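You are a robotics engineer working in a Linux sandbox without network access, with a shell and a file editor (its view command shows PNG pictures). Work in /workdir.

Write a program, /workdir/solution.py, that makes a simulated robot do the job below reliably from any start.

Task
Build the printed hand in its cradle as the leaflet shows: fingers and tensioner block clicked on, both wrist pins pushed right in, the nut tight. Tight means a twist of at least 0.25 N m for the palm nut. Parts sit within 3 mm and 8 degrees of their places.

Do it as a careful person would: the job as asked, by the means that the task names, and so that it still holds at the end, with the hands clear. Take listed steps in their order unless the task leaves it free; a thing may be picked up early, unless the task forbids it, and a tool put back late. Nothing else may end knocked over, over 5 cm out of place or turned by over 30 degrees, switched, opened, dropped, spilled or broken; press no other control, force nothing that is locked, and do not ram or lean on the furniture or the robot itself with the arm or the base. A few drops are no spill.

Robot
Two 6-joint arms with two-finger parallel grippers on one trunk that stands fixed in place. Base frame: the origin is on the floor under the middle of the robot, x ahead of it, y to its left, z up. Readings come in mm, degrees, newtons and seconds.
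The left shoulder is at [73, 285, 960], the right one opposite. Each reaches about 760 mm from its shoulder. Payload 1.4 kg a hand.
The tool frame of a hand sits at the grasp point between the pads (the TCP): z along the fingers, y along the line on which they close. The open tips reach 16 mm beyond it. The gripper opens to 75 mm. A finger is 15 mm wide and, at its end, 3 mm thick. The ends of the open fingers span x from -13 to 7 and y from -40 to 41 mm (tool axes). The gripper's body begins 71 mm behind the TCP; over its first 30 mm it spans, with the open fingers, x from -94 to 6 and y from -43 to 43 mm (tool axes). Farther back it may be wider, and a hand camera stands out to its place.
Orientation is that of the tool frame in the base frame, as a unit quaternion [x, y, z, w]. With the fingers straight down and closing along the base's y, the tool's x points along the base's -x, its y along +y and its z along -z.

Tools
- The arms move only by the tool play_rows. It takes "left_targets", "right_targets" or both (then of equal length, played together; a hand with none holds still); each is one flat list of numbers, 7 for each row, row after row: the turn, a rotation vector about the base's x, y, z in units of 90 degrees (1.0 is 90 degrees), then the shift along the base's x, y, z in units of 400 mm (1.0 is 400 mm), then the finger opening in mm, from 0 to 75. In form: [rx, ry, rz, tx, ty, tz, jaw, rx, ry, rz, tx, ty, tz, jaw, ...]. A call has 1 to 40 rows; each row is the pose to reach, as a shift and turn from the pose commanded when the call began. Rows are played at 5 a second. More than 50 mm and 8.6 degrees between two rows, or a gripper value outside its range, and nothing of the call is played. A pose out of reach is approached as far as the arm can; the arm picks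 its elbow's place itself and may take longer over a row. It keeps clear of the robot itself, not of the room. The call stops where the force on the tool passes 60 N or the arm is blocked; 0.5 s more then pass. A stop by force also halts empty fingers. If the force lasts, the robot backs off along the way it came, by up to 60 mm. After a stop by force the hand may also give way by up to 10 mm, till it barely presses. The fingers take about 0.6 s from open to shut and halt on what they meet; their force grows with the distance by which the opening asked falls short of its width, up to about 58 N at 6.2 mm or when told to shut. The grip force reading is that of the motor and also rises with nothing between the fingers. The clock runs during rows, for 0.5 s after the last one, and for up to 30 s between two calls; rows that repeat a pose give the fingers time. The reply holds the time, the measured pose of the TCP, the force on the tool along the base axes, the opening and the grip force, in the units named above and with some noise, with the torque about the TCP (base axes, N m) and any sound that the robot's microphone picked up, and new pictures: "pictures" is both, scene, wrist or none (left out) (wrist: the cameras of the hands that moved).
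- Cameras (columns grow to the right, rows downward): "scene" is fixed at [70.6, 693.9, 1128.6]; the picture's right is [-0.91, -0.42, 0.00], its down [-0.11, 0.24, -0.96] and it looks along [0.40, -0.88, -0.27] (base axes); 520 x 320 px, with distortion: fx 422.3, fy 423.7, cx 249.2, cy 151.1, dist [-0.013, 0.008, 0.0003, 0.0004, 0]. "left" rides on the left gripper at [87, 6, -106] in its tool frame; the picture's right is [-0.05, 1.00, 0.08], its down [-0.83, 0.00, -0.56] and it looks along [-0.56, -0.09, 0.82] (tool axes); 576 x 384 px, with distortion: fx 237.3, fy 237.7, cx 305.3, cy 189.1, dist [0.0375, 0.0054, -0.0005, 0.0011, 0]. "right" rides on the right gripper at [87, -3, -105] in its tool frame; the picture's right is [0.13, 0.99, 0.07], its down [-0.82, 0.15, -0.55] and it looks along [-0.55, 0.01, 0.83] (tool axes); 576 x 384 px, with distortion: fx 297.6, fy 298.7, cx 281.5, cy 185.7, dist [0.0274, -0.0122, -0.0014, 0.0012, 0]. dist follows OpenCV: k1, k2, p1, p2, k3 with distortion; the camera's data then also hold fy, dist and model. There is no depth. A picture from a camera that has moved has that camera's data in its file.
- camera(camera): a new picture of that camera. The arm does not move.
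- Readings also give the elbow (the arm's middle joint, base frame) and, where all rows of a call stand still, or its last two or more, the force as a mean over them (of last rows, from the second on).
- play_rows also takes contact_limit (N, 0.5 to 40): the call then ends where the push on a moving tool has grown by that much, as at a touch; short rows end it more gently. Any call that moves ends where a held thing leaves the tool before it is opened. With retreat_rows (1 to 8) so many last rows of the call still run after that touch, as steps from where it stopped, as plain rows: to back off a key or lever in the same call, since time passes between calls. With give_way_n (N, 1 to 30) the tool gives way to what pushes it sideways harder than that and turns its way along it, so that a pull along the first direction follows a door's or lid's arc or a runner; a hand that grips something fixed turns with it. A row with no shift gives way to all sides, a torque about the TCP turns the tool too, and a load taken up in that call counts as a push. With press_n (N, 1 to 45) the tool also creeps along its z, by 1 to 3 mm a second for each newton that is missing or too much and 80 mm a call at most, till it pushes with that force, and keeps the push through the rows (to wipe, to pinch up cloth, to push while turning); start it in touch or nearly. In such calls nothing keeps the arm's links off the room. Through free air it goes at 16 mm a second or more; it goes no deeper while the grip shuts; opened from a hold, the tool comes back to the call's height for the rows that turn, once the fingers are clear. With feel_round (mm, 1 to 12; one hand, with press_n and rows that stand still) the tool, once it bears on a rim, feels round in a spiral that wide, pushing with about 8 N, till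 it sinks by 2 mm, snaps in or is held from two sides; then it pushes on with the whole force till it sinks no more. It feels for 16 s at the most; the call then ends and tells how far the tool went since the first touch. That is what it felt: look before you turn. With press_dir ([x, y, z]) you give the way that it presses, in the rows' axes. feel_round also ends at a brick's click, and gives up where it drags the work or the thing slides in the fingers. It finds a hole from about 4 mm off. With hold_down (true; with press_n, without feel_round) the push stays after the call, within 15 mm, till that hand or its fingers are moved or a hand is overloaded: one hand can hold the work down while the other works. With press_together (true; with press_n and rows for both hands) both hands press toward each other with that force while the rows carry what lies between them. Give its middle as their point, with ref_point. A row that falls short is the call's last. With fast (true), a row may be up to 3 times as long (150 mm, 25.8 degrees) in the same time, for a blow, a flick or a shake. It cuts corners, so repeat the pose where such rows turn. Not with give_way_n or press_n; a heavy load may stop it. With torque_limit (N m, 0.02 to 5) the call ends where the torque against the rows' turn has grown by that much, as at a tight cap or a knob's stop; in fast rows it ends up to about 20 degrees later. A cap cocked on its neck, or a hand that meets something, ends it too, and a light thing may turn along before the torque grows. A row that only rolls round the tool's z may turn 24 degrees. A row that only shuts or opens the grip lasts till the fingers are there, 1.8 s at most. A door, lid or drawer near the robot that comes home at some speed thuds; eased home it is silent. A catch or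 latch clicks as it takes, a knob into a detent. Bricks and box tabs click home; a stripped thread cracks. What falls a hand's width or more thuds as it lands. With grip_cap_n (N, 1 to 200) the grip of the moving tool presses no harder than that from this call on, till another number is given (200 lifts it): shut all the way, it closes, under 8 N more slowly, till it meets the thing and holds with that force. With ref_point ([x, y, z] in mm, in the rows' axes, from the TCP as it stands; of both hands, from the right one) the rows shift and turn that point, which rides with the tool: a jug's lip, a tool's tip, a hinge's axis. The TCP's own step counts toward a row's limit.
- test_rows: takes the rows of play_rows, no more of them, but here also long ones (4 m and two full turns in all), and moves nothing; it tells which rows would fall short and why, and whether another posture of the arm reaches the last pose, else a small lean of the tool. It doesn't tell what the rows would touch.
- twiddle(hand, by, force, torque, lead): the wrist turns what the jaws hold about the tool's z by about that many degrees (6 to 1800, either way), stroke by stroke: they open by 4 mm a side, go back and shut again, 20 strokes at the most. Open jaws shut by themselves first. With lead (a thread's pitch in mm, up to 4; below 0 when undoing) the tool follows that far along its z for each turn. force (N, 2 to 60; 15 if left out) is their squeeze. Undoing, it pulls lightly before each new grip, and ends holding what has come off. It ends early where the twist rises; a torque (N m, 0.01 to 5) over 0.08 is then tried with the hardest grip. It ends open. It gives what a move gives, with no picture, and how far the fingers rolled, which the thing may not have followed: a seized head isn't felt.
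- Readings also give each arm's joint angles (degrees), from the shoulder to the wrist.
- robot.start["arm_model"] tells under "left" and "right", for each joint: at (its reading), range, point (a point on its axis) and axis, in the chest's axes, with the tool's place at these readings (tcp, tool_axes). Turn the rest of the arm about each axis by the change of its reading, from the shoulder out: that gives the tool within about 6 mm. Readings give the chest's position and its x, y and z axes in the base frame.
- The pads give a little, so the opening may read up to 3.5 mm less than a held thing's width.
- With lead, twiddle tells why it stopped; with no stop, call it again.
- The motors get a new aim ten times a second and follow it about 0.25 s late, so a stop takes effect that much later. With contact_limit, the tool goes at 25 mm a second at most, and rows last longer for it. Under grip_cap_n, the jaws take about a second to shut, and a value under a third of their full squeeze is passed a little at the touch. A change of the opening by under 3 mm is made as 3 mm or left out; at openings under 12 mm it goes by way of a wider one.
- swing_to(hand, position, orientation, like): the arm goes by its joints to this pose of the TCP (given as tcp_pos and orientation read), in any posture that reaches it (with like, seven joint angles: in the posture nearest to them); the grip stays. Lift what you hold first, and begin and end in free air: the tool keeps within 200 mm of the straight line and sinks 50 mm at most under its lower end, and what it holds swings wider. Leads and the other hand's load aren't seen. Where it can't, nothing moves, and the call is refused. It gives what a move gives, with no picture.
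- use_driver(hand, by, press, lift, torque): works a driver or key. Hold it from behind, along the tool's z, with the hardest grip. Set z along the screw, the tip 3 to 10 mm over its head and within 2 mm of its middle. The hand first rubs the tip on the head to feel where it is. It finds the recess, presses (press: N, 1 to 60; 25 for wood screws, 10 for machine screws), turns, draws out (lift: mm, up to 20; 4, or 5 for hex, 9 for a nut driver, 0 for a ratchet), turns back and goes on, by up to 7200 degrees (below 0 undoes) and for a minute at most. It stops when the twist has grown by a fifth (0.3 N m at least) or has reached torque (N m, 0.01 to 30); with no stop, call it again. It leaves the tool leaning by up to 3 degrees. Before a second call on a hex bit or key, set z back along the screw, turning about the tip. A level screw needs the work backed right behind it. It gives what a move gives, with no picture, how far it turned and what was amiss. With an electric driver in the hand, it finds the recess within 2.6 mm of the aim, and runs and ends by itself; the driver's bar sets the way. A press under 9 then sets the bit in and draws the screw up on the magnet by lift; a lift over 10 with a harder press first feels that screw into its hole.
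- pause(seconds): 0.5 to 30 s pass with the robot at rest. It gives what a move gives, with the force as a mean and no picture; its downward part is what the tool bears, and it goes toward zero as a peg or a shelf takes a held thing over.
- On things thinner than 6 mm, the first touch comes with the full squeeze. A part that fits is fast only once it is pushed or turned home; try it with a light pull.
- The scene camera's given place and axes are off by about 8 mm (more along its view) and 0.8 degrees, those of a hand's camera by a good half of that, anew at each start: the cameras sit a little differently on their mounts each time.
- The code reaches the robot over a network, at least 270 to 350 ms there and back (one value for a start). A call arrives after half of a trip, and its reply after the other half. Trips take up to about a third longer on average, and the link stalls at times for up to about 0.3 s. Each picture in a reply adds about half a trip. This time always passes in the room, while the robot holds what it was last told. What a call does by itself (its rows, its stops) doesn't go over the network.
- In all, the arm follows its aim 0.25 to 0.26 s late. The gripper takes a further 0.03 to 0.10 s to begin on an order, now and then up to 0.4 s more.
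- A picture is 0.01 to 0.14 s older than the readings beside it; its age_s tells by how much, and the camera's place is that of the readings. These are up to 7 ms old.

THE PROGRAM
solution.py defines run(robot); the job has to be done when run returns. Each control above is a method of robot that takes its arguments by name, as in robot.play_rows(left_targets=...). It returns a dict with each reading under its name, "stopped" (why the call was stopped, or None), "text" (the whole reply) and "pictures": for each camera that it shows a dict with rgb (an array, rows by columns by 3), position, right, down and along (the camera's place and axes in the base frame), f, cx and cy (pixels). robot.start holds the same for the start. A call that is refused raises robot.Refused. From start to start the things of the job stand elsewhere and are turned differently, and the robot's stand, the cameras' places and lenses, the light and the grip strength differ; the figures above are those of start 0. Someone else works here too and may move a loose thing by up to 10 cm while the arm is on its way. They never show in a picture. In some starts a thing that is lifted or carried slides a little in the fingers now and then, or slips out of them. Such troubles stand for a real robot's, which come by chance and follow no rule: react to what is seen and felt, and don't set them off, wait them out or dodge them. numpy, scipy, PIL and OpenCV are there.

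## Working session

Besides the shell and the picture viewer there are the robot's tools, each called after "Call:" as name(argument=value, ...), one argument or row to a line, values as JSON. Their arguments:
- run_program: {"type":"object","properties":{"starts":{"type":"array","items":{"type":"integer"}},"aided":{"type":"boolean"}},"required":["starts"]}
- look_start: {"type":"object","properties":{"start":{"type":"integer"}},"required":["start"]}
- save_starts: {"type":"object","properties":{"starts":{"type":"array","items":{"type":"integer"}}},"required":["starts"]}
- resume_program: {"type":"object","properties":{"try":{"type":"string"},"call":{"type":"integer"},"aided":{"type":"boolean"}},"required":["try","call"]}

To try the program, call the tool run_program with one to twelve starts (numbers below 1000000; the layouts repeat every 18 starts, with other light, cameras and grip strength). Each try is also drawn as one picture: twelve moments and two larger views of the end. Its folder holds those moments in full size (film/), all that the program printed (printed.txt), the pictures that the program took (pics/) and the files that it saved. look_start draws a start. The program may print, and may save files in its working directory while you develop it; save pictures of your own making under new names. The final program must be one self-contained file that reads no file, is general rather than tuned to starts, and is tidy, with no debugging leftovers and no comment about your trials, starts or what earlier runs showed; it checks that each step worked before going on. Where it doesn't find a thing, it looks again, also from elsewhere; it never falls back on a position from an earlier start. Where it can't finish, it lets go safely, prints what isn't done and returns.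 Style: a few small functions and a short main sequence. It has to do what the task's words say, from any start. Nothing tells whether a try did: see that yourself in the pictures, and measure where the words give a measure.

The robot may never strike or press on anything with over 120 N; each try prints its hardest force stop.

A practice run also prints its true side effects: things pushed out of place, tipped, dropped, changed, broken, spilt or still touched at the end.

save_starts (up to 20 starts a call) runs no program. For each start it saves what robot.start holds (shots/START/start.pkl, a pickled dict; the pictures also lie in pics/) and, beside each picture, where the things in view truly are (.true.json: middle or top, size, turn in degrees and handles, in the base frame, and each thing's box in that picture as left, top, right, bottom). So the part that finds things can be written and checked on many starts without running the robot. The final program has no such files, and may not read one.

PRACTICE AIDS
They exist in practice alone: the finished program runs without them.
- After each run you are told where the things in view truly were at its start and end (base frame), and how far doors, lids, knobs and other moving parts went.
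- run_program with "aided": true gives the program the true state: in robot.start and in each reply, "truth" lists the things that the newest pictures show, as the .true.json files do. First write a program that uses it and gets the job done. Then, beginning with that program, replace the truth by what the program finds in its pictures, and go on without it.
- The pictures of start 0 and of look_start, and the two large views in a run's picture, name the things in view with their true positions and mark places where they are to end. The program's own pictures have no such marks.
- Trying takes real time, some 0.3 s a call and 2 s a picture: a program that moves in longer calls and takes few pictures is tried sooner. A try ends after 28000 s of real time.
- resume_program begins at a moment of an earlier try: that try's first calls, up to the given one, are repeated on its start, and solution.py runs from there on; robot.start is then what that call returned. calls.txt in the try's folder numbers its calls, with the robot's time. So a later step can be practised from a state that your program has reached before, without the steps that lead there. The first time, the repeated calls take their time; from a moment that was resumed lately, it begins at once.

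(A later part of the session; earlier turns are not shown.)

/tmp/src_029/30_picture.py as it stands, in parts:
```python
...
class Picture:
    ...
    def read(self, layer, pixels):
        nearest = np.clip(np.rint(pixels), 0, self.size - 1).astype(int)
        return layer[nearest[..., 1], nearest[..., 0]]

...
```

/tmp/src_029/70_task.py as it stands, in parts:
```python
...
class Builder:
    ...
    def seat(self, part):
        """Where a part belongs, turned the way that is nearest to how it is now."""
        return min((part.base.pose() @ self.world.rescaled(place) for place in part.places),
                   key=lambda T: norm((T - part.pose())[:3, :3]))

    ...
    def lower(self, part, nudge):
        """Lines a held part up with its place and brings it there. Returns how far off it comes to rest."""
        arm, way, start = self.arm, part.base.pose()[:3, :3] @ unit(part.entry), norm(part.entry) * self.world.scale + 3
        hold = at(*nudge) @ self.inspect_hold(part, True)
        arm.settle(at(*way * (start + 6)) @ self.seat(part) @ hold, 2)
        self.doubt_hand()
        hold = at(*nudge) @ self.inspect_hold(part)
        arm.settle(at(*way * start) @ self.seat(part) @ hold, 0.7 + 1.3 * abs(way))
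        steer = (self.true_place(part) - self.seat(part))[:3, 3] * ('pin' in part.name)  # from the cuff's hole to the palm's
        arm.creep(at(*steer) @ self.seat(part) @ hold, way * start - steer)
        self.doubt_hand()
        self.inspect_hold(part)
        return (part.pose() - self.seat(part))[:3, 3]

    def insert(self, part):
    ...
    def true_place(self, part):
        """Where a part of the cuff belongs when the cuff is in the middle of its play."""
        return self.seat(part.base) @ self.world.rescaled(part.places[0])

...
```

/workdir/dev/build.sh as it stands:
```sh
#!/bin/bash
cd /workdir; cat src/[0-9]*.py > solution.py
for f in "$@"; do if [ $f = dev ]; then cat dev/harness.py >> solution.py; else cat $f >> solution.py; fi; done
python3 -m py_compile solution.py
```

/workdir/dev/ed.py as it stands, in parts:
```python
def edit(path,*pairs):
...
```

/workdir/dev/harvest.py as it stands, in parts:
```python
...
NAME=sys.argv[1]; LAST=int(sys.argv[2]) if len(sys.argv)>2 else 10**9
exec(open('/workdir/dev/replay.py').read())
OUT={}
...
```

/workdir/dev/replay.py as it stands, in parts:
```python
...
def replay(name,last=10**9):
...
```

```bash
cd /workdir && python3 - <<'E'
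import sys; sys.path.insert(0,'dev')
from ed import edit
edit('src/70_task.py',("""        steer = (self.true_place(part) - self.seat(part))[:3, 3] * ('pin' in part.name)  # from the cuff's hole to the palm's
""","""        steer = (self.true_place(part) - self.seat(part))[:3, 3] if 'pin' in part.name else 0 * way  # to the palm's hole
"""))
E
cat src/60_plan.py; cat /tmp/only.py
```

```text
# ---------------------------------------------------------------- the parts, in the leaflet's order

SIDES_AND_BACK = 90 * X, -90 * X, 180 * X
ON_PALM = [(46, y, 20.7) for y in range(-40, 41, 10)]  # where a fingertip can hold the hand down
ON_LINKS = [moved(knuckle, (x, 0, 18.1)) for knuckle, *_ in FINGERS.values() for x in (-16, 13, 24)]


class Part(Thing):
    """A loose part. It goes to its place on a base from an offset, the entry, where it may first touch.

    Each grip is a point, a closing direction and a width; those as wide as the first serve to mount the part.
    For a part that clicks on, clicks is the force with which it may be pressed down while it is held.
    """

    def __init__(self, name, colour, solids, base, place, entry, grips, falls=(), turns=(0,), lean=12, clicks=0):
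        super().__init__(name, colour, solids)
        self.base, self.places, self.entry = base, [place @ at(yaw=turn) for turn in turns], entry
        self.grips, self.lean, self.clicks = grips, lean, clicks
        self.touched, self.mounted, self.done, self.mishaps = False, False, False, []
        self.rests += [self.touching(pose(fall)) for fall in falls]


def finger_part(name, colour, solids, base, place, end):
    grips = [((20, 0, 9.5), Y, 16.4), ((17, 0, 9), Z, 18), ((end / 2 - 3.6, 0, 9), X, end + 7.3)]  # the first clears the fork
    return Part(f'{colour} {name}', colour, solids, base, place, 13 * Z, grips, SIDES_AND_BACK, clicks=52)


def wrist_pin(name, cuff, side):
    solids = [(prism(circle(0, 0, 9.6, 6), -11.1, 0, 0), 'own'), (prism(circle(0, 0, 2.9), 0, 16.2, 0), 'steel')]
    return Part(name, 'black', solids, cuff, at(54.4, 41.5 * side, 14.4, -90 * side), 16 * side * Y,
                [((-12.5, 0, 0), Y, 19.2), ((3, 0, 0), X, 28.2), ((-2, 0, 0), Y, 18)], [-90 * Y], lean=-24)


def kit(cradle):
    palm = Part('palm', 'blue', palm_solids(), cradle, at(), 8.5 * Z,
                [((3.5, 0, 14), unit(Y + skew * X), 14.8) for skew in (0, 0.5, -0.5)] + [((-22, 0, 12), Y, 64.6)])
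    links = [finger_part('link', colour, link_solids(length), palm, knuckle, length + 7.3)
             for colour, (knuckle, length, _, _) in FINGERS.items()]
    links[0].clicks = links[1].clicks = 12  # more would tip the palm, or pry the first link off
    tips = [finger_part('tip', link.colour, tip_solids(length), link, at(joint), length)
            for link, (_, joint, length, _) in zip(links, FINGERS.values())]
    bar = Part('tendon bar', 'pink', [slab(6.9, 24.4, 14.2), dot(0, 0, 3.6, 14.2)], palm, at(27.7, 0, 4.1), 23 * Z,
               [((0, 0, 10), Y, 48.8), ((0, 0, 8), X, 13.8), ((0, 0, 7), Z, 14.6)], (90 * Y, -90 * Y), (0, 180))
    cover = Part('cover', 'white', cover_solids(), palm, at(0, 0, 20.7), 16.6 * Z, [((14.9, 0, 7.5), X, 53), ((-6, 0, 7.5), Y, 69)])
    nut = Part('nut', 'brass', [(prism(circle(0, 0, 12.4, 24), 0, 11.4), 'own'), dot(0, 0, 3.2, 11.4)], palm,
               at(2.2, 0, 37.3), 1 * Z, [((0, 0, 8.5), Y, 24.8)], turns=range(0, 360, 20), lean=0)
    cuff = Part('cuff', 'blue', cuff_solids(), palm, at(-78.2), 24 * Z,
                [((0, 0, 51), Y, 14.6), ((0, 0, 51), X, 25.4), ((54, 37, 15), Y, 6), ((54, -37, 15), Y, 6)])
    pins = [wrist_pin('first wrist pin', cuff, -1), wrist_pin('second wrist pin', cuff, 1)]
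    block = Part('tensioner block', 'white', block_solids(), cuff, at(z=43.1), 9.7 * Z,
                 [((0, 0, 10), Y, 27.6), ((0, 0, 9), X, 39.6), ((0, 0, 8.5), Z, 17.4)], SIDES_AND_BACK, (0, 180), clicks=4)
    return [palm, *links, *tips, bar, cover, nut, cuff, *pins, block]


# ---------------------------------------------------------------- planning

TRUNK = Shape([(box(-100, 166, -440, 440, 789, 864), 'own')]
              + [(prism(circle(60, y, 70), 864, 1040), 'own') for y in (300, -300)], 100)
Grasp = collections.namedtuple('Grasp', 'cost arm hold width opening slack mounts')


@functools.cache
def gripper_points(side, opening):
    bulk = [box(-94, 0, -45, 45, -90, -69), prism(circle(-44, 0, 36, 8), -200, -90), box(0, 99, -20, 20, -131, -112)]
    shape = Shape(jaw_solids(side, opening) + [(corners, 'bulk') for corners in bulk], 4)
    return np.vstack([shape.points, shape.corners])


def clearance(world, arm, T, opening, part, part_pose):
    """The room that the open gripper has at pose T, with the part lying at part_pose."""
    points = gripper_points(arm.side, round(min(opening, 75)))
    as_read = moved(arm.foot.base @ forward(arm.joints(T)), points)
    allowance, points = 0.05 * norm((points - PAD) * (1, 0.3, 1), axis=1), moved(T, points)
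    room = np.minimum(points[:, 2] - world.level + 6 - allowance, world.distances(points, part, part_pose))
    from_trunk = TRUNK.depths(np.vstack([points, as_read])).min()
    return min((room - allowance).min(), from_trunk, from_trunk / 3)


def grasps(world, arms, part, T, slacks=((0, 0, 0),)):
    """All ways to hold a part that lies at pose T. With slack, the closing jaws turn the part into line."""
    down = -T[2, :3]
    for (number, (point, axis, width)), sign in itertools.product(enumerate(part.grips), (1, -1)):
        if abs(axis @ down) > 0.5:
            continue
        allowed = [slack for slack in slacks if np.radians(abs(slack[0])) * width < np.ptp(part.shape.corners @ down) / 2]
        square = at(*np.multiply(point, world.scale))
        square[:3, 0], square[:3, 1] = unit(np.cross(sign * axis, down)), sign * axis
        square[:3, 2] = np.cross(square[:3, 0], square[:3, 1])
        for lean in range(-54, 61, 6):
            hold = square @ pose((0, -lean, 0)) @ at(*-PAD * (part.lean != 0, 1, 1))
            deepest = ((moved(hold, [(5.7, 0, 14.2), (-6.4, 0, 14.2)]) - square[:3, 3]) @ down).max()
            hold = at(*(6 * world.scale - deepest) * down) @ hold
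            mounts = width == part.grips[0][2] and down[2] < -0.9 and abs(lean - part.lean) <= (18 if part.lean else 0)
            for arm, slack, place in itertools.product(arms, allowed, part.places[:len(part.places) // 2 or 1]):
                cost = 4 * (number > 0) + ((lean - part.lean) / 10) ** 2 + norm(slack)
                across = (width * world.scale + 14 * abs(np.sin(np.radians(slack[2])))) / np.cos(np.radians(slack[2]))
                yield Grasp(cost, arm, inv(part.places[0]) @ place @ hold, width * world.scale, across, slack,
                            mounts and not any(slack))


def tool_pose(grasp, T):
    rise = np.sin(np.radians(abs(grasp.slack[0]))) * grasp.opening / 2
    return at(z=rise) @ T @ grasp.hold @ pose(grasp.slack, PAD) @ at(*-PAD)


def feasible(world, part, T, options, gap, most=10, least_room=0):
    """The cheapest grasps that reach the part at pose T and have room with the jaws a gap wider than the part."""
    opened = [grasp._replace(opening=grasp.opening + gap) for grasp in options]
    rated = [grasp._replace(cost=grasp.cost + grasp.arm.strain(tool) + 15 * sum(near(tool, other, 60, 15) for other in part.mishaps) ** 2)
             for grasp in opened for tool in [tool_pose(grasp, T)]]
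    chosen = []
    for grasp in sorted(rated, key=cost_of):
        if grasp.cost < np.inf and sum(other.arm is grasp.arm for other in chosen) < most:
            room = clearance(world, grasp.arm, tool_pose(grasp, T), grasp.opening, part, T)
            if room > least_room:
                chosen.append(grasp._replace(cost=grasp.cost + max(3 - room, 0) ** 2))
    return sorted(chosen, key=cost_of)


def cost_of(option):
    return option[0]


def cheapest(options):
    if not options:
        raise Trouble('it cannot be reached')
    return options[0]


def mountings(world, arms, part):
    """The grasps with which a part can be put in its place."""
    found = []
    for place in part.places[:2]:
        T = part.base.pose() @ world.rescaled(place)
        found += feasible(world, part, T, [grasp for grasp in grasps(world, arms, part, T) if grasp.mounts], 4)
    if not found:
        raise Trouble('its place cannot be reached')
    return sorted(found, key=cost_of)


def pickups(world, arms, part, most=10):
    slacks = [(0, 0, 0)] + [(roll, 0, yaw) for roll in (-24, -12, 0, 12, 24) for yaw in (-40, -20, 0, 20, 40) if roll or yaw]
    for allowed, gap, least_room in ((slacks[:1], 12, 0), (slacks, 9, 0), (slacks, 7, -2.5)):
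        found = feasible(world, part, part.pose(), grasps(world, arms, part, part.pose(), allowed), gap, most, least_room)
        if found:
            break
    return found


def straddling(a, b, lean):
    """The tool's pose with a fingertip on each of two points."""
    T = at(*(a + b) / 2)
    T[:3, 0], T[:3, 1] = unit(np.cross(Z, b - a)), unit(b - a)
    T[:3, 2] = np.cross(T[:3, 0], T[:3, 1])
    return T @ pose((0, -lean, 0)) @ at(-5.7 if lean > 0 else 6.4, 0, -14.2)


def effort(arm, T, force=0):
    """What it costs an arm to be at pose T and press down there."""
    q = arm.joints(T)
    ahead = lead(q, -force * T[2, :3], FINGERTIP) if strain(q) < np.inf else 0 * q
    return arm.strain(T) + min(strain(q + ahead), 30) + norm(ahead) / 3 + 16 * (1 + T[2, 2])


def plan_bridge(world, arms, part, seat, palm):
    """How to press a part on with the fingertips: the arm, its pose and opening, and the points that take the load in turn.

    On a finger's part, one fingertip presses while the other keeps the palm from tipping.
    """
    spot = seat @ world.rescaled(at(part.shape.middle[0], 0, 18))
    if part.colour in FINGERS:
        anchors = moved(inv(spot) @ palm.pose(), np.multiply(ON_PALM + ON_LINKS * (part.base is not palm), world.scale))
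        spans = [(abs(b[1]) / 5 - 550 / b[0], 0 * b, b) for b in anchors if b[0] < -30 and norm(b) < 77]
        shares = np.linspace(0.6, -0.5, 12)
    else:
        spans, shares = [(0, 6 * axis, -6 * axis) for axis in (X, Y)], [0.5]
    options = [(cost + effort(arm, T, 50), arm, T, norm(b - a) - 2.7, moved(spot, a + np.outer(shares, b - a)))
               for (cost, a, b), arm, way, lean in itertools.product(spans, arms, (1, -1), range(-21, 46, 6))
               for T in [straddling(*moved(spot, (a, b)[::way]), lean)]]
    return min(options, key=cost_of)[1:]


def plan_overview(arms, palm):
    """An arm and a pose with its camera over the hand's middle line, from where both wrist pins show against the plate."""
    poses = [palm.pose() @ at(-24, 0, 68, yaw) @ pose((0, 180 - lean, 0), (lean + ahead, 0, 0))
             for yaw, lean, ahead in itertools.product((0, 180), range(-12, 31, 6), (10, 30))]
    return min(itertools.product(arms, poses), key=lambda option: effort(*option))


def plan_tap(world, arms, part, T, spot):
    """How to stand before a spot on a part at pose T so that an opening fingertip meets it along the spot's x."""
    options = [Grasp(((lean - 6) / 10) ** 2, arm, spot @ at(-21, yaw=yaw) @ pose((0, 180 - lean, 0)) @ at(*-FINGERTIP * Z),
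                     0, 0, (0, 0, 0), False) for arm, yaw, lean in itertools.product(arms, (90, -90), range(-18, 37, 6))]
    return cheapest(feasible(world, part, T, options, 26, least_room=-np.inf))


def plan_stroke(arm, centre):
    """The longest run of poses that turn the tool clockwise about a point, each as upright as the arm's reach allows."""
    tilts = [pose(lean * unit(np.cross((centre - arm.foot.base)[:3, 3], Z)), centre[:3, 3]) for lean in np.arange(0, 4, 0.25)]
    poses = np.array([[tilt @ at(yaw=yaw) @ pose(180 * X) @ at(2.5, 0, -10) for tilt in tilts] for yaw in range(0, 360, 7)])
    poses = poses[np.arange(len(poses)), (arm.strain(poses) < np.inf).argmax(1)]
    poses = poses[np.argsort(arm.joints(poses)[:, 5])]
    return max(np.split(poses, np.flatnonzero(arm.strain(poses) == np.inf)), key=len)[1:]


def cells(points):
    """Columns and rows in a map of the table."""
    return np.int32((points[:, :2] + (0, 1100)) / 2)


def free_poses(world, part, cradle, rest):
    """Poses on the table, lying on the given face, that leave a part room; and that room."""
    lying = world.rescaled(at(*-moved(rest, part.shape.middle)[:2]) @ rest)
    poses = np.vstack([shifted(at(450, 0, world.level, yaw) @ lying, around(260, 20), around(900, 20))
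                       for yaw in range(0, 360, 15)])
    free = np.zeros((1100, 450), np.uint8)
    cv2.fillConvexPoly(free, cells(moved(cradle.pose(), [(220, 520, 0), (-98, 520, 0), (-160, 0, 0), (-98, -520, 0), (220, -520, 0)])), 1)
    free[:, :95] = 0
    for thing in world.things:
        if thing.frame and thing is not part:
            cv2.fillConvexPoly(free, cv2.convexHull(cells(moved(thing.pose(), thing.shape.corners * world.scale))), 0)
    rim = part.shape.corners[ConvexHull(moved(rest, part.shape.corners)[:, :2]).vertices]
    probes = np.vstack([rim, part.shape.skin[:int(part.shape.radius)]])
    distances, room = 2 * cv2.distanceTransform(free, cv2.DIST_L2, 5), np.inf
    for probe in np.insert(probes * world.scale, 3, 1, axis=1):
        column, row = cells(poses @ probe).T
        room = np.minimum(room, distances[row, column])
    return poses[room > 8], room[room > 8]


def plan_rest(world, arm, part, cradle):
    """A pose on the table where an arm can lay down the part that it holds."""
    poses, room = free_poses(world, part, cradle, nearest_rest(part.rests, part.pose()))
    return poses[(arm.strain(poses @ inv(part.frame.local())) - np.minimum(room, 60) + 99 * (poses[:, 0, 3] < 300)).argmin()]


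def has_room(world, part, grasp, T):
    return clearance(world, grasp.arm, T @ grasp.hold, grasp.width + 12, part, T) > 0


def tipping(world, part, options, before, after):
    """A part that is turned from one face to another is let go a little early, and tips over by itself.

    Returns its pose at that moment, seen from where it comes to lie, and the grasps that can get it there.
    """
    early = world.rescaled(inv(after) @ part.touching(pose(twist(before @ inv(after))[:3] / 4) @ after))
    afield = at(1500, 0, world.level) @ [world.rescaled(before), world.rescaled(after) @ early]
    return early, [grasp for grasp in options for upward in [(afield[1] @ grasp.hold)[2]]
                   if upward[2] < -0.45 and abs(upward[1]) < 0.3 and all(has_room(world, part, grasp, T) for T in afield)]


def plan_relay(world, arms, part, cradle, mounting):
    """A grasp and a pose on the table that bring a part nearer to where one of the mounting grasps can take it."""
    now = nearest_rest(part.rests, part.pose())
    first = pickups(world, arms, part, 10 if now is part.rests[0] else 60)
    for rest in sorted(part.rests, key=lambda rest: (-round(rest[2, 2]), rest is not now)):
        early, usable = tipping(world, part, first, now, rest)
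        onward = [grasp for better in part.rests if round(better[2, 2] - rest[2, 2]) == 1
                  for grasp in tipping(world, part, grasps(world, arms, part, rest), rest, better)[1]] or mounting
        if not usable:
            continue
        poses, room = free_poses(world, part, cradle, rest)
        leaving = np.array([grasp.cost + 10 * (1 + (rest @ early @ grasp.hold)[2, 2]) + grasp.arm.strain(poses @ early @ grasp.hold)
                            for grasp in usable])
        taking = np.array([grasp.cost + grasp.arm.strain(poses @ grasp.hold) for grasp in onward])
        costs = (leaving.min(0) + taking.min(0) + 10 * ramp(room, 40, 8)
                 + norm(poses[:, :2, 3] - part.pose()[:2, 3], axis=1) / 200 + 4 * ramp(poses[:, 0, 3], 340, 240))
        for i in np.argsort(costs)[:min(300, np.isfinite(costs).sum())]:
            grasp, T = usable[leaving[:, i].argmin()], poses[i] @ early
            if has_room(world, part, grasp, T) and has_room(world, part, onward[taking[:, i].argmin()], poses[i]):
                return grasp, T
    return None


def plan_drag(world, arms, part):
    """A touch of the shut fingers on top of a part that the jaws can't get round, and a pose to slide it to."""
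    T, skin = part.pose(), moved(part.pose(), part.shape.skin * world.scale)
    top = min(skin[skin[:, 2] > skin[:, 2].max() - 1.5], key=lambda point: norm(point - world.middle(part)))
    touches = []
    for arm, bearing, lean, roll in itertools.product(arms, range(0, 360, 30), range(10, 61, 10), range(0, 360, 30)):
        tool = at(*top, bearing) @ pose((0, 180 - lean, 0)) @ at(*-FINGERTIP * Z, roll)
        touches.append(Grasp(lean / 5, arm, inv(T) @ at(z=abs(tool[2, :2]) @ (6, 3) + 1) @ tool, 0, 0, (0, 0, 0), False))
    touches = feasible(world, part, T, touches, 0, 30)
    for length, bearing in itertools.product((40, 80, 120, 160), range(0, 360, 20)):
        shifts = np.outer(np.arange(length, 0, -20), at(yaw=bearing)[:3, 0])
        path = [at(*shift) @ T for shift in shifts]
        if (all(world.distances(skin + shift, part, at()).min() > 0 for shift in shifts)
                and feasible(world, part, path[0], grasps(world, arms, part, path[0]), 24, 1)):
            for touch in touches:
                if all(feasible(world, part, step, [touch], 0) for step in path):
                    return touch, path[0]
    raise Trouble('it cannot be reached')


def plan(world, arms, part, cradle):
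    """How to take a part next: a grasp, and where to set it down first if it can't go straight to its place."""
    options = mountings(world, arms, part)
    for margin in (8, np.inf):
        onward = [grasp for grasp in options if grasp.cost < options[0].cost + margin]
        alike = [grasp._replace(hold=inv(place) @ part.places[0] @ grasp.hold) for grasp in onward for place in part.places]
        direct = feasible(world, part, part.pose(), alike, 8) if part.pose()[2, 2] > 0.9 else []
        relayed = None if direct and direct[0].cost < options[0].cost + 55 else plan_relay(world, arms, part, cradle, onward)
        if relayed or direct:
            return relayed or (direct[0], None)
    return plan_drag(world, arms, part)


ONLY=('palm','cuff','wrist','block')
```

```bash
cd /workdir && dev/build.sh dev /tmp/only.py && cat > /tmp/rp.py <<'E'
exec(open('/workdir/dev/replay.py').read())
replay('028_start75')
E
time python3 /tmp/rp.py > /tmp/rp.out 2>&1; grep -c . /tmp/rp.out; grep -E "PLAN|LOWER|FAST|GAUGE|TAP|Error|Trace|Not done|built" /tmp/rp.out | cut -c1-130 | head -50
```

```text
72
#74 t=45 PLAN palm at [215 -127 735 17 0] right cost 5 w 13 lean -0  
#88 t=46 PLAN palm at [216 -127 734 17 0] right cost 6 w 13 lean -5  
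  #111 LOWER palm [-0.1 -0.0 0.2 0.3 0.4 1.2] base 
  #116 FAST palm True real=46
#116 t=48 PLAN cuff at [628 12 734 -30 1] left cost 12 w 13 lean 42  relay [344 -37 734 -30 0]
#136 t=48 PLAN cuff at [344 -37 734 -30 0] right cost 6 w 13 lean 6  
  #171 LOWER cuff [0.0 -0.4 0.4 0.1 -0.7 1.3] base [-0.2 0.1 0.0 1.7 0.4 0.3]
  #176 FAST cuff True real=49
#176 t=50 PLAN first wrist pin at [228 4 741 145 0] right cost 2 w 17 lean -24  
  #208 LOWER first wrist pin [0.5 0.1 -0.9 0.3 0.8 -0.5] base [-0.0 -0.3 1.2 0.1 -0.4 0.2]
  #213 FAST first wrist pin True real=51
  #216 GAUGE first wrist pin -0.8 e=0.39 cuff [0.2 0.7 0.9 -0.4 -0.1 0.1] | true [-0.4 1.2 -0.8] -92 95
#216 t=52 PLAN second wrist pin at [254 -570 741 -107 0] right cost 4 w 17 lean -36  
  #243 LOWER second wrist pin [0.1 0.3 0.8 -1.6 0.2 1.0] base [-0.2 0.2 0.1 -0.3 0.1 0.1]
  #248 FAST second wrist pin True real=53
  #251 GAUGE first wrist pin 0.8 e=0.41 cuff [-0.3 0.0 1.3 0.6 -1.2 0.2] | true [0.7 1.1 -0.5] -20 96
  #251 GAUGE second wrist pin 1.2 e=0.36 cuff [-0.3 0.0 1.3 0.6 -1.2 0.2] | true [-1.0 0.1 -0.5] -91 96
#251 t=55 PLAN tensioner block at [353 -807 734 -65 0] right cost 18 w 24 lean 24  
  #287 LOWER tensioner block [0.3 0.3 0.5 -0.5 -0.1 1.6] base [-0.2 -0.1 0.1 1.2 -0.5 0.2]
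  #292 FAST tensioner block True real=56
  #294 GAUGE first wrist pin 1.2 e=0.39 cuff [-0.1 -0.0 0.1 1.5 -0.1 0.3] | true [0.6 0.9 -0.6] -17 96
  #294 GAUGE second wrist pin 1.0 e=0.32 cuff [-0.1 -0.0 0.1 1.5 -0.1 0.3] | true [1.1 0.5 -0.7] -96 95
Not done: green link, yellow link, orange link, red link, purple link, green tip, yellow tip, orange tip, red tip, purple tip, ten
real	0m57.462s
user	0m57.750s
sys	0m0.308s
```

```bash
cd /workdir && python3 dev/brief.py 029 | cut -c1-200; grep -hE "confirm|hold" runs/029_start38/log.txt runs/029_start47/log.txt | cut -c1-150; dev/build.sh dev && rm -rf /tmp/src_030 && cp -r src /tmp/src_030; df -h /workdir | tail -1
```

```text
36:  | 41 palmD <e measured one>?+ <urn _add(b, p)> AttributeError: 'Thing' object has no attribute 'places' ENOUGH Error
37:  | 48 palm+ <urn _add(b, p)> AttributeError: 'Thing' object has no attribute 'places' ENOUGH Error
38:  | 47 palm <urn _add(b, p)> AttributeError: 'Thing' object has no attribute 'places' ENOUGH Error
39:  | 47 palm?+ <urn _add(b, p)> AttributeError: 'Thing' object has no attribute 'places' ENOUGH Error
41:  | 40 palm <urn _add(b, p)> AttributeError: 'Thing' object has no attribute 'places' ENOUGH Error
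43:  | 40 palm <urn _add(b, p)> AttributeError: 'Thing' object has no attribute 'places' ENOUGH Error
44:  | 41 palm+ <urn _add(b, p)> AttributeError: 'Thing' object has no attribute 'places' ENOUGH Error
46:  | 73 palm <urn _add(b, p)> AttributeError: 'Thing' object has no attribute 'places' ENOUGH Error
47:  | 41 palm <urn _add(b, p)> AttributeError: 'Thing' object has no attribute 'places' ENOUGH Error
48:  | 42 palm++ <urn _add(b, p)> AttributeError: 'Thing' object has no attribute 'places' ENOUGH Error
  #51 confirm True e=0.66 c=0.88 lat 0.6 ray -0.3 rot 0.5 | true [-0.2 0.1 -0.2] 53 0
  #54 confirm True e=0.64 c=0.93 lat 0.6 ray -0.0 rot 0.6 | true [-0.4 0.9 -0.1] 53 0
  #59 hold w=12.0 e=0.65 c=0.92 lat 0.8 ray 0.8 rot 0.5 [-0.3 0.0 -0.4 -1.5 -0.2 0.4] | true [-0.2 0.7 0.6] 54 0
  #62 hold w=12.0 e=0.68 c=0.74 lat 0.1 ray 0.5 rot 0.2 [-0.3 0.1 -0.3 -1.7 -0.0 0.4] | true [0.6 0.4 0.4] -93 1
  #64 hold w=12.0 e=0.67 c=0.74 lat 0.0 ray 0.3 rot 0.2 [-0.3 0.0 -0.3 -1.7 -0.0 0.5] | true [0.3 0.5 0.4] -93 1
  #45 confirm True e=0.60 c=0.71 lat 0.2 ray -0.1 rot 0.5 | true [0.1 0.7 -2.2] -83 0
  #48 confirm True e=0.64 c=0.65 lat 0.4 ray 0.3 rot 0.3 | true [0.1 1.1 -2.2] -83 0
  #52 hold w=12.9 e=0.65 c=0.63 lat 0.8 ray -0.2 rot 0.7 [-0.2 0.1 -0.6 -0.4 -0.1 -0.1] | true [-0.4 0.8 -1.1] -83 0
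  #54 hold w=12.9 e=0.67 c=0.70 lat 0.0 ray 0.1 rot 0.1 [-0.2 0.1 -0.5 -0.5 -0.1 -0.0] | true [-0.9 -0.8 -1.6] -97 1
  #58 hold w=12.9 e=0.64 c=0.76 lat 0.1 ray 0.1 rot 0.1 [-0.3 0.0 -0.5 -0.4 -0.1 0.1] | true [-0.6 -0.3 -1.6] -96 0
/dev/vda        252G   15G   67G  18% /
```

```bash
cd /workdir && grep -n "steer =" solution.py && tail -2 solution.py
```

```text
1590:        steer = (self.true_place(part) - self.seat(part))[:3, 3] if 'pin' in part.name else 0 * way  # to the palm's hole
    except Exception: traceback.print_exc(file=sys.stdout)
    finally: sys.stdout = out
```

Call:
run_program(
  starts=[38,39,48,36,37,41,43,44,46,47],
  aided=true,
)

```text
start 38: the program ran to its end; ended at 1734 s after 947 calls; force stops 0; side effects: none; picture: runs/030_start38/film.png
truly, at the start (base frame, mm): printed palm middle [276.0, -181.0, 764.0], turned 53.0 degrees; tendon bar middle [360.0, -467.0, 754.0], turned 103.0 degrees; palm cover middle [352.0, 9.0, 752.0], turned -101.0 degrees; forearm cuff middle [461.0, -93.0, 771.0], turned 14.0 degrees; wrist pin middle [439.0, -226.0, 755.0], turned -110.0 degrees; wrist pin middle [318.0, -537.0, 755.0], turned 60.0 degrees; thumb link middle [240.0, 29.0, 756.0], turned -161.0 degrees; thumb tip middle [197.0, -332.0, 756.0], turned -137.0 degrees; finger link middle [386.0, 136.0, 756.0], turned 36.0 degrees; finger tip middle [191.0, -545.0, 756.0], turned 128.0 degrees; finger link middle [248.0, -474.0, 756.0], turned -65.0 degrees; finger tip middle [370.0, -559.0, 756.0], turned 174.0 degrees; finger link middle [436.0, -482.0, 756.0], turned -3.0 degrees; finger tip middle [519.0, 59.0, 756.0], turned 50.0 degrees; finger link middle [412.0, -720.0, 756.0], turned 127.0 degrees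; finger tip middle [257.0, -583.0, 756.0], turned 23.0 degrees
truly, at the end (base frame, mm): printed palm middle [366.0, -343.0, 783.0], turned -94.0 degrees; palm cover middle [356.0, -352.0, 789.0], turned -97.0 degrees; forearm cuff middle [282.0, -346.0, 790.0], turned -94.0 degrees; wrist pin middle [324.0, -315.0, 778.0], turned 157.0 degrees; wrist pin middle [319.0, -384.0, 778.0], turned 60.0 degrees; thumb link middle [379.0, -288.0, 774.0], turned -94.0 degrees; thumb tip middle [398.0, -270.0, 774.0], turned -94.0 degrees; finger link middle [428.0, -318.0, 774.0], turned -94.0 degrees; finger tip middle [462.0, -315.0, 774.0], turned -95.0 degrees; finger link middle [433.0, -344.0, 774.0], turned -95.0 degrees; finger tip middle [471.0, -346.0, 774.0], turned -96.0 degrees; finger link middle [428.0, -371.0, 774.0], turned -95.0 degrees; finger tip middle [463.0, -376.0, 774.0], turned -95.0 degrees; finger link middle [416.0, -396.0, 774.0], turned -95.0 degrees; finger tip middle [444.0, -404.0, 774.0], turned -95.0 degrees; palm nut middle [344.0, -351.0, 799.0], turned 159.0 degrees

start 39: the program ran to its end; ended at 2053 s after 1087 calls; force stops 0; side effects: none; picture: runs/030_start39/film.png
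truly, at the start (base frame, mm): printed palm middle [234.0, -111.0, 749.0], turned -73.0 degrees; tendon bar middle [183.0, -349.0, 739.0], turned 5.0 degrees; palm cover middle [486.0, -71.0, 737.0], turned 0.0 degrees; forearm cuff middle [633.0, 8.0, 756.0], turned -120.0 degrees; wrist pin middle [226.0, 6.0, 740.0], turned 144.0 degrees; wrist pin middle [253.0, -571.0, 740.0], turned 69.0 degrees; thumb link middle [311.0, -198.0, 741.0], turned -160.0 degrees; thumb tip middle [282.0, -850.0, 741.0], turned -128.0 degrees; finger link middle [477.0, -619.0, 741.0], turned -165.0 degrees; finger tip middle [401.0, -579.0, 741.0], turned -160.0 degrees; finger link middle [442.0, -117.0, 741.0], turned -128.0 degrees; finger tip middle [140.0, -631.0, 741.0], turned -23.0 degrees; finger link middle [418.0, 48.0, 741.0], turned -34.0 degrees; finger tip middle [175.0, -756.0, 741.0], turned -79.0 degrees; finger link middle [292.0, 128.0, 741.0], turned -77.0 degrees; finger tip middle [535.0, -262.0, 741.0], turned 23.0 degrees
truly, at the end (base frame, mm): printed palm middle [368.0, -344.0, 768.0], turned -95.0 degrees; palm cover middle [356.0, -354.0, 774.0], turned -94.0 degrees; forearm cuff middle [284.0, -348.0, 775.0], turned -94.0 degrees; wrist pin middle [322.0, -385.0, 763.0], turned 157.0 degrees; thumb link middle [381.0, -289.0, 759.0], turned -94.0 degrees; thumb tip middle [400.0, -272.0, 759.0], turned -95.0 degrees; finger link middle [430.0, -320.0, 759.0], turned -94.0 degrees; finger tip middle [464.0, -317.0, 759.0], turned -94.0 degrees; finger link middle [434.0, -346.0, 759.0], turned -95.0 degrees; finger tip middle [472.0, -348.0, 759.0], turned -96.0 degrees; finger link middle [429.0, -373.0, 759.0], turned -95.0 degrees;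 finger tip middle [464.0, -378.0, 759.0], turned -97.0 degrees; finger link middle [417.0, -398.0, 759.0], turned -96.0 degrees; finger tip middle [444.0, -406.0, 759.0], turned -95.0 degrees; palm nut middle [346.0, -352.0, 784.0], turned 11.0 degrees; tensioner block middle [277.0, -347.0, 797.0], turned -96.0 degrees

start 48: the program ran to its end; ended at 2538 s after 1401 calls; force stops 0; side effects: none; picture: runs/030_start48/film.png
truly, at the start (base frame, mm): printed palm middle [616.0, 276.0, 762.0], turned 114.0 degrees; tendon bar middle [269.0, 106.0, 750.0], turned -91.0 degrees; palm cover middle [659.0, 153.0, 748.0], turned 32.0 degrees; forearm cuff middle [473.0, 92.0, 769.0], turned 77.0 degrees; wrist pin middle [338.0, 149.0, 751.0], turned 139.0 degrees; wrist pin middle [485.0, 292.0, 751.0], turned -105.0 degrees; thumb link middle [337.0, -488.0, 752.0], turned 167.0 degrees; thumb tip middle [453.0, -242.0, 752.0], turned 168.0 degrees; finger link middle [428.0, -438.0, 752.0], turned 111.0 degrees; finger tip middle [279.0, -208.0, 752.0], turned -170.0 degrees; finger link middle [285.0, -7.0, 752.0], turned -5.0 degrees; finger tip middle [298.0, -285.0, 752.0], turned 139.0 degrees; finger link middle [535.0, -326.0, 752.0], turned 146.0 degrees; finger tip middle [404.0, -504.0, 752.0], turned 14.0 degrees; finger link middle [395.0, -406.0, 752.0], turned -64.0 degrees; finger tip middle [478.0, -413.0, 752.0], turned -143.0 degrees
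truly, at the end (base frame, mm): printed palm middle [485.0, -101.0, 782.0], turned -84.0 degrees; palm cover middle [475.0, -113.0, 788.0], turned -83.0 degrees; forearm cuff middle [396.0, -121.0, 789.0], turned -84.0 degrees; wrist pin middle [443.0, -154.0, 776.0], turned -154.0 degrees; wrist pin middle [435.0, -79.0, 776.0], turned -34.0 degrees; thumb link middle [489.0, -40.0, 772.0], turned -84.0 degrees; thumb tip middle [506.0, -18.0, 772.0], turned -84.0 degrees; finger link middle [546.0, -63.0, 772.0], turned -84.0 degrees; finger tip middle [583.0, -54.0, 772.0], turned -84.0 degrees; finger link middle [556.0, -90.0, 772.0], turned -84.0 degrees; finger tip middle [597.0, -85.0, 772.0], turned -84.0 degrees; finger link middle [556.0, -119.0, 772.0], turned -85.0 degrees; finger tip middle [595.0, -118.0, 772.0], turned -85.0 degrees; finger link middle [548.0, -148.0, 772.0], turned -85.0 degrees; finger tip middle [579.0, -151.0, 772.0], turned -85.0 degrees; palm nut middle [463.0, -114.0, 799.0], turned -175.0 degrees

start 36: the program ran to its end; ended at 2860 s after 1482 calls; force stops 0; side effects: none; picture: runs/030_start36/film.png
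truly, at the start (base frame, mm): printed palm middle [301.0, -70.0, 761.0], turned -76.0 degrees; tendon bar middle [381.0, -658.0, 750.0], turned -165.0 degrees; palm cover middle [454.0, -21.0, 747.0], turned -97.0 degrees; forearm cuff middle [618.0, 162.0, 769.0], turned -154.0 degrees; wrist pin middle [435.0, -423.0, 751.0], turned 164.0 degrees; wrist pin middle [496.0, -397.0, 751.0], turned -48.0 degrees; thumb link middle [323.0, 97.0, 751.0], turned 57.0 degrees; finger link middle [539.0, -462.0, 751.0], turned -23.0 degrees; finger tip middle [487.0, 114.0, 751.0], turned 56.0 degrees; finger link middle [416.0, -121.0, 751.0], turned 94.0 degrees; finger tip middle [477.0, -737.0, 751.0], turned -156.0 degrees; finger link middle [306.0, -442.0, 751.0], turned 136.0 degrees; finger tip middle [282.0, -330.0, 751.0], turned 168.0 degrees; finger link middle [616.0, -106.0, 751.0], turned 17.0 degrees; finger tip middle [565.0, 11.0, 751.0], turned -27.0 degrees; palm nut middle [594.0, -624.0, 749.0], turned -132.0 degrees
truly, at the end (base frame, mm): printed palm middle [486.0, -256.0, 782.0], turned -84.0 degrees; palm cover middle [476.0, -268.0, 789.0], turned -84.0 degrees; forearm cuff middle [395.0, -276.0, 790.0], turned -84.0 degrees; wrist pin middle [444.0, -310.0, 776.0], turned 33.0 degrees; finger link middle [550.0, -216.0, 772.0], turned -84.0 degrees; finger tip middle [587.0, -207.0, 772.0], turned -84.0 degrees; finger link middle [560.0, -244.0, 772.0], turned -84.0 degrees; finger tip middle [603.0, -238.0, 772.0], turned -84.0 degrees; finger link middle [560.0, -275.0, 772.0], turned -83.0 degrees; finger tip middle [600.0, -272.0, 772.0], turned -83.0 degrees; finger link middle [552.0, -305.0, 772.0], turned -85.0 degrees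; finger tip middle [584.0, -308.0, 772.0], turned -84.0 degrees; palm nut middle [464.0, -269.0, 800.0], turned 67.0 degrees; tensioner block middle [387.0, -277.0, 815.0], turned 96.0 degrees; switch board middle [419.0, 789.0, 752.0], turned -87.0 degrees

start 37: the program ran to its end; ended at 4718 s after 2231 calls; force stops 0; side effects: bench hands tape measure was pushed out of place; picture: runs/030_start37/film.png
truly, at the start (base frame, mm): printed palm middle [526.0, 55.0, 759.0], turned 24.0 degrees; tendon bar middle [325.0, -771.0, 749.0], turned -58.0 degrees; palm cover middle [404.0, -52.0, 746.0], turned 110.0 degrees; forearm cuff middle [261.0, -108.0, 766.0], turned -160.0 degrees; wrist pin middle [498.0, -200.0, 750.0], turned -92.0 degrees; wrist pin middle [574.0, -555.0, 750.0], turned -153.0 degrees; thumb link middle [294.0, -557.0, 750.0], turned 59.0 degrees; thumb tip middle [419.0, -398.0, 750.0], turned -61.0 degrees; finger link middle [490.0, -539.0, 750.0], turned -102.0 degrees; finger tip middle [334.0, -511.0, 750.0], turned 101.0 degrees; finger link middle [531.0, -105.0, 750.0], turned 21.0 degrees; finger tip middle [271.0, 54.0, 750.0], turned 104.0 degrees; finger link middle [571.0, -446.0, 750.0], turned 23.0 degrees; finger tip middle [223.0, -268.0, 750.0], turned 76.0 degrees; finger link middle [238.0, -629.0, 750.0], turned -89.0 degrees; finger tip middle [309.0, 128.0, 750.0], turned 14.0 degrees
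truly, at the end (base frame, mm): printed palm middle [399.0, -275.0, 778.0], turned -84.0 degrees; palm cover middle [389.0, -286.0, 784.0], turned -85.0 degrees; forearm cuff middle [316.0, -295.0, 785.0], turned -83.0 degrees; wrist pin middle [360.0, -325.0, 773.0], turned -97.0 degrees; finger link middle [464.0, -265.0, 769.0], turned -85.0 degrees; finger tip middle [502.0, -261.0, 770.0], turned -85.0 degrees; finger link middle [464.0, -292.0, 769.0], turned -84.0 degrees; finger tip middle [500.0, -291.0, 770.0], turned -85.0 degrees; finger link middle [457.0, -319.0, 769.0], turned -86.0 degrees; finger tip middle [485.0, -322.0, 769.0], turned -86.0 degrees; palm nut middle [379.0, -287.0, 793.0], turned -11.0 degrees; tensioner block middle [309.0, -296.0, 807.0], turned 98.0 degrees; switch board middle [327.0, 768.0, 752.0], turned -87.0 degrees

start 41: the program ran to its end; ended at 2216 s after 1221 calls; force stops 0; side effects: none; picture: runs/030_start41/film.png
truly, at the start (base frame, mm): printed palm middle [264.0, -137.0, 751.0], turned -92.0 degrees; tendon bar middle [339.0, -494.0, 739.0], turned 175.0 degrees; palm cover middle [428.0, -119.0, 737.0], turned 84.0 degrees; forearm cuff middle [656.0, 8.0, 758.0], turned -113.0 degrees; wrist pin middle [495.0, -90.0, 740.0], turned -69.0 degrees; wrist pin middle [367.0, 53.0, 740.0], turned 79.0 degrees; thumb link middle [590.0, -632.0, 741.0], turned -103.0 degrees; thumb tip middle [266.0, -369.0, 741.0], turned 63.0 degrees; finger link middle [403.0, -684.0, 741.0], turned -57.0 degrees; finger tip middle [273.0, -20.0, 741.0], turned 61.0 degrees; finger link middle [409.0, -472.0, 741.0], turned -10.0 degrees; finger tip middle [472.0, -561.0, 741.0], turned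 153.0 degrees; finger link middle [292.0, -641.0, 741.0], turned 149.0 degrees; finger tip middle [372.0, -547.0, 741.0], turned 17.0 degrees; finger link middle [496.0, -438.0, 741.0], turned 30.0 degrees; finger tip middle [421.0, 152.0, 741.0], turned 150.0 degrees
truly, at the end (base frame, mm): printed palm middle [449.0, -309.0, 771.0], turned -88.0 degrees; palm cover middle [438.0, -321.0, 777.0], turned -86.0 degrees; forearm cuff middle [358.0, -325.0, 778.0], turned -87.0 degrees; wrist pin middle [403.0, -360.0, 765.0], turned -19.0 degrees; wrist pin middle [399.0, -284.0, 765.0], turned -18.0 degrees; finger link middle [512.0, -275.0, 761.0], turned -88.0 degrees; finger tip middle [549.0, -268.0, 761.0], turned -87.0 degrees; finger link middle [521.0, -303.0, 761.0], turned -88.0 degrees; finger tip middle [562.0, -299.0, 761.0], turned -89.0 degrees; finger link middle [519.0, -332.0, 761.0], turned -88.0 degrees; finger tip middle [558.0, -333.0, 761.0], turned -88.0 degrees; finger link middle [509.0, -361.0, 761.0], turned -88.0 degrees; finger tip middle [540.0, -365.0, 761.0], turned -88.0 degrees; palm nut middle [426.0, -321.0, 788.0], turned -41.0 degrees; tensioner block middle [350.0, -325.0, 802.0], turned 94.0 degrees; switch board middle [444.0, 737.0, 741.0], turned -91.0 degrees

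start 43: the program ran to its end; ended at 2957 s after 1579 calls; force stops 0; side effects: none; picture: runs/030_start43/film.png
truly, at the start (base frame, mm): printed palm middle [414.0, 459.0, 764.0], turned 179.0 degrees; tendon bar middle [352.0, 36.0, 752.0], turned 95.0 degrees; palm cover middle [496.0, 575.0, 750.0], turned -6.0 degrees; forearm cuff middle [567.0, 650.0, 772.0], turned 78.0 degrees; wrist pin middle [443.0, 107.0, 753.0], turned 125.0 degrees; wrist pin middle [270.0, -13.0, 753.0], turned -49.0 degrees; thumb link middle [596.0, 154.0, 754.0], turned -89.0 degrees; thumb tip middle [391.0, 548.0, 754.0], turned 59.0 degrees; finger link middle [311.0, 553.0, 754.0], turned -124.0 degrees; finger tip middle [580.0, 84.0, 754.0], turned 154.0 degrees; finger link middle [289.0, -132.0, 754.0], turned -167.0 degrees; finger tip middle [294.0, 84.0, 754.0], turned 28.0 degrees; finger link middle [626.0, 247.0, 754.0], turned 33.0 degrees; finger tip middle [615.0, -30.0, 754.0], turned 42.0 degrees; finger link middle [270.0, 354.0, 754.0], turned 12.0 degrees; finger tip middle [636.0, 367.0, 754.0], turned -144.0 degrees
truly, at the end (base frame, mm): printed palm middle [462.0, 245.0, 785.0], turned -95.0 degrees; palm cover middle [449.0, 236.0, 792.0], turned -97.0 degrees; forearm cuff middle [367.0, 242.0, 793.0], turned -95.0 degrees; wrist pin middle [415.0, 278.0, 779.0], turned 81.0 degrees; wrist pin middle [409.0, 199.0, 779.0], turned 17.0 degrees; thumb link middle [478.0, 308.0, 775.0], turned -95.0 degrees; thumb tip middle [500.0, 327.0, 775.0], turned -95.0 degrees; finger link middle [533.0, 272.0, 775.0], turned -95.0 degrees; finger tip middle [572.0, 275.0, 775.0], turned -95.0 degrees; finger link middle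 [537.0, 242.0, 775.0], turned -95.0 degrees; finger tip middle [580.0, 240.0, 775.0], turned -94.0 degrees; finger link middle [531.0, 212.0, 775.0], turned -96.0 degrees; finger tip middle [571.0, 206.0, 775.0], turned -95.0 degrees; finger link middle [517.0, 184.0, 775.0], turned -96.0 degrees; finger tip middle [548.0, 175.0, 776.0], turned -96.0 degrees; palm nut middle [437.0, 237.0, 803.0], turned -29.0 degrees

start 44: the program ran to its end; ended at 2307 s after 1230 calls; force stops 0; side effects: none; picture: runs/030_start44/film.png
truly, at the start (base frame, mm): printed palm middle [286.0, -71.0, 753.0], turned 80.0 degrees; tendon bar middle [366.0, -699.0, 743.0], turned -103.0 degrees; palm cover middle [426.0, -38.0, 740.0], turned -14.0 degrees; forearm cuff middle [590.0, 30.0, 761.0], turned -74.0 degrees; wrist pin middle [584.0, -200.0, 744.0], turned -94.0 degrees; wrist pin middle [479.0, -466.0, 744.0], turned -106.0 degrees; thumb link middle [411.0, -510.0, 744.0], turned 25.0 degrees; thumb tip middle [488.0, -382.0, 744.0], turned 47.0 degrees; finger link middle [561.0, -342.0, 744.0], turned 110.0 degrees; finger tip middle [400.0, 63.0, 744.0], turned 80.0 degrees; finger link middle [531.0, -699.0, 744.0], turned 115.0 degrees; finger tip middle [582.0, 133.0, 744.0], turned 129.0 degrees; finger link middle [382.0, 145.0, 744.0], turned 9.0 degrees; finger tip middle [288.0, 100.0, 744.0], turned -117.0 degrees; finger link middle [230.0, -307.0, 744.0], turned 175.0 degrees; finger tip middle [239.0, -751.0, 744.0], turned -29.0 degrees
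truly, at the end (base frame, mm): printed palm middle [413.0, -269.0, 773.0], turned -88.0 degrees; tendon bar middle [415.0, -280.0, 766.0], turned -90.0 degrees; palm cover middle [404.0, -280.0, 780.0], turned -87.0 degrees; forearm cuff middle [324.0, -283.0, 781.0], turned -87.0 degrees; wrist pin middle [366.0, -245.0, 768.0], turned 30.0 degrees; wrist pin middle [369.0, -317.0, 768.0], turned 161.0 degrees; thumb link middle [421.0, -209.0, 764.0], turned -88.0 degrees; thumb tip middle [440.0, -189.0, 764.0], turned -88.0 degrees; finger link middle [476.0, -236.0, 764.0], turned -88.0 degrees; finger tip middle [512.0, -229.0, 764.0], turned -88.0 degrees; finger link middle [484.0, -263.0, 764.0], turned -88.0 degrees; finger tip middle [524.0, -260.0, 764.0], turned -88.0 degrees; finger link middle [482.0, -292.0, 764.0], turned -88.0 degrees; finger tip middle [520.0, -293.0, 764.0], turned -88.0 degrees; finger link middle [472.0, -320.0, 764.0], turned -88.0 degrees; finger tip middle [502.0, -325.0, 764.0], turned -88.0 degrees

start 46: the program ran to its end; ended at 3008 s after 1568 calls; force stops 0; side effects: none; picture: runs/030_start46/film.png
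truly, at the start (base frame, mm): printed palm middle [605.0, -47.0, 762.0], turned -68.0 degrees; tendon bar middle [449.0, -140.0, 750.0], turned 168.0 degrees; palm cover middle [477.0, -20.0, 748.0], turned -9.0 degrees; forearm cuff middle [294.0, -138.0, 770.0], turned -167.0 degrees; wrist pin middle [500.0, 141.0, 751.0], turned -151.0 degrees; wrist pin middle [499.0, -465.0, 751.0], turned -78.0 degrees; thumb link middle [604.0, -208.0, 752.0], turned -29.0 degrees; thumb tip middle [370.0, -629.0, 752.0], turned -7.0 degrees; finger link middle [491.0, -591.0, 752.0], turned 25.0 degrees; finger tip middle [381.0, -460.0, 752.0], turned 132.0 degrees; finger link middle [328.0, -531.0, 752.0], turned -73.0 degrees; finger tip middle [433.0, -693.0, 752.0], turned 72.0 degrees; finger link middle [305.0, -673.0, 752.0], turned 62.0 degrees; finger tip middle [336.0, -23.0, 752.0], turned 113.0 degrees; finger link middle [256.0, -367.0, 752.0], turned -160.0 degrees; finger tip middle [266.0, 20.0, 752.0], turned -61.0 degrees
truly, at the end (base frame, mm): printed palm middle [465.0, -299.0, 784.0], turned -85.0 degrees; palm cover middle [454.0, -311.0, 790.0], turned -85.0 degrees; forearm cuff middle [370.0, -319.0, 792.0], turned -84.0 degrees; wrist pin middle [420.0, -355.0, 778.0], turned -139.0 degrees; thumb tip middle [487.0, -210.0, 773.0], turned -84.0 degrees; finger link middle [530.0, -259.0, 773.0], turned -85.0 degrees; finger tip middle [569.0, -249.0, 773.0], turned -85.0 degrees; finger link middle [540.0, -288.0, 773.0], turned -85.0 degrees; finger tip middle [584.0, -282.0, 773.0], turned -86.0 degrees; finger link middle [540.0, -319.0, 773.0], turned -86.0 degrees; finger tip middle [581.0, -318.0, 773.0], turned -85.0 degrees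; finger link middle [531.0, -350.0, 775.0], turned -85.0 degrees; finger tip middle [266.0, 20.0, 752.0], turned -61.0 degrees; palm nut middle [441.0, -312.0, 802.0], turned 156.0 degrees; tensioner block middle [362.0, -320.0, 817.0], turned -84.0 degrees; switch board middle [400.0, 746.0, 752.0], turned -88.0 degrees

start 47: the program ran to its end; ended at 4838 s after 2301 calls; force stops 2, the hardest at 72 N; side effects: hand cover is still touched; picture: runs/030_start47/film.png
truly, at the start (base frame, mm): printed palm middle [455.0, 415.0, 753.0], turned -83.0 degrees; tendon bar middle [308.0, -347.0, 743.0], turned 175.0 degrees; palm cover middle [646.0, 356.0, 740.0], turned 1.0 degrees; forearm cuff middle [615.0, 526.0, 761.0], turned -130.0 degrees; wrist pin middle [587.0, 41.0, 744.0], turned 164.0 degrees; wrist pin middle [460.0, -7.0, 744.0], turned -176.0 degrees; thumb link middle [452.0, -184.0, 744.0], turned 127.0 degrees; thumb tip middle [692.0, 251.0, 744.0], turned 155.0 degrees; finger link middle [462.0, 300.0, 744.0], turned 54.0 degrees; finger tip middle [549.0, -33.0, 744.0], turned -177.0 degrees; finger link middle [318.0, -200.0, 744.0], turned 51.0 degrees; finger tip middle [530.0, -150.0, 744.0], turned -62.0 degrees; finger link middle [460.0, -257.0, 744.0], turned 50.0 degrees; finger tip middle [380.0, 40.0, 744.0], turned 25.0 degrees; finger link middle [516.0, 560.0, 744.0], turned -19.0 degrees; finger tip middle [549.0, 384.0, 744.0], turned -22.0 degrees
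truly, at the end (base frame, mm): printed palm middle [534.0, 202.0, 773.0], turned -31.0 degrees; tendon bar middle [429.0, -124.0, 743.0], turned 14.0 degrees; palm cover middle [516.0, 147.0, 795.0], turned -96.0 degrees; wrist pin middle [587.0, 41.0, 744.0], turned 164.0 degrees; wrist pin middle [460.0, -7.0, 744.0], turned -176.0 degrees; thumb link middle [488.0, 241.0, 764.0], turned -31.0 degrees; finger tip middle [549.0, -33.0, 744.0], turned -177.0 degrees; finger tip middle [530.0, -150.0, 744.0], turned -62.0 degrees; finger tip middle [660.0, 108.0, 753.0], turned -95.0 degrees; finger link middle [609.0, 223.0, 764.0], turned -32.0 degrees; finger tip middle [590.0, 77.0, 750.0], turned 66.0 degrees; palm nut middle [354.0, -40.0, 742.0], turned -137.0 degrees; leaflet middle [821.0, 134.0, 876.0], turned -91.0 degrees
```

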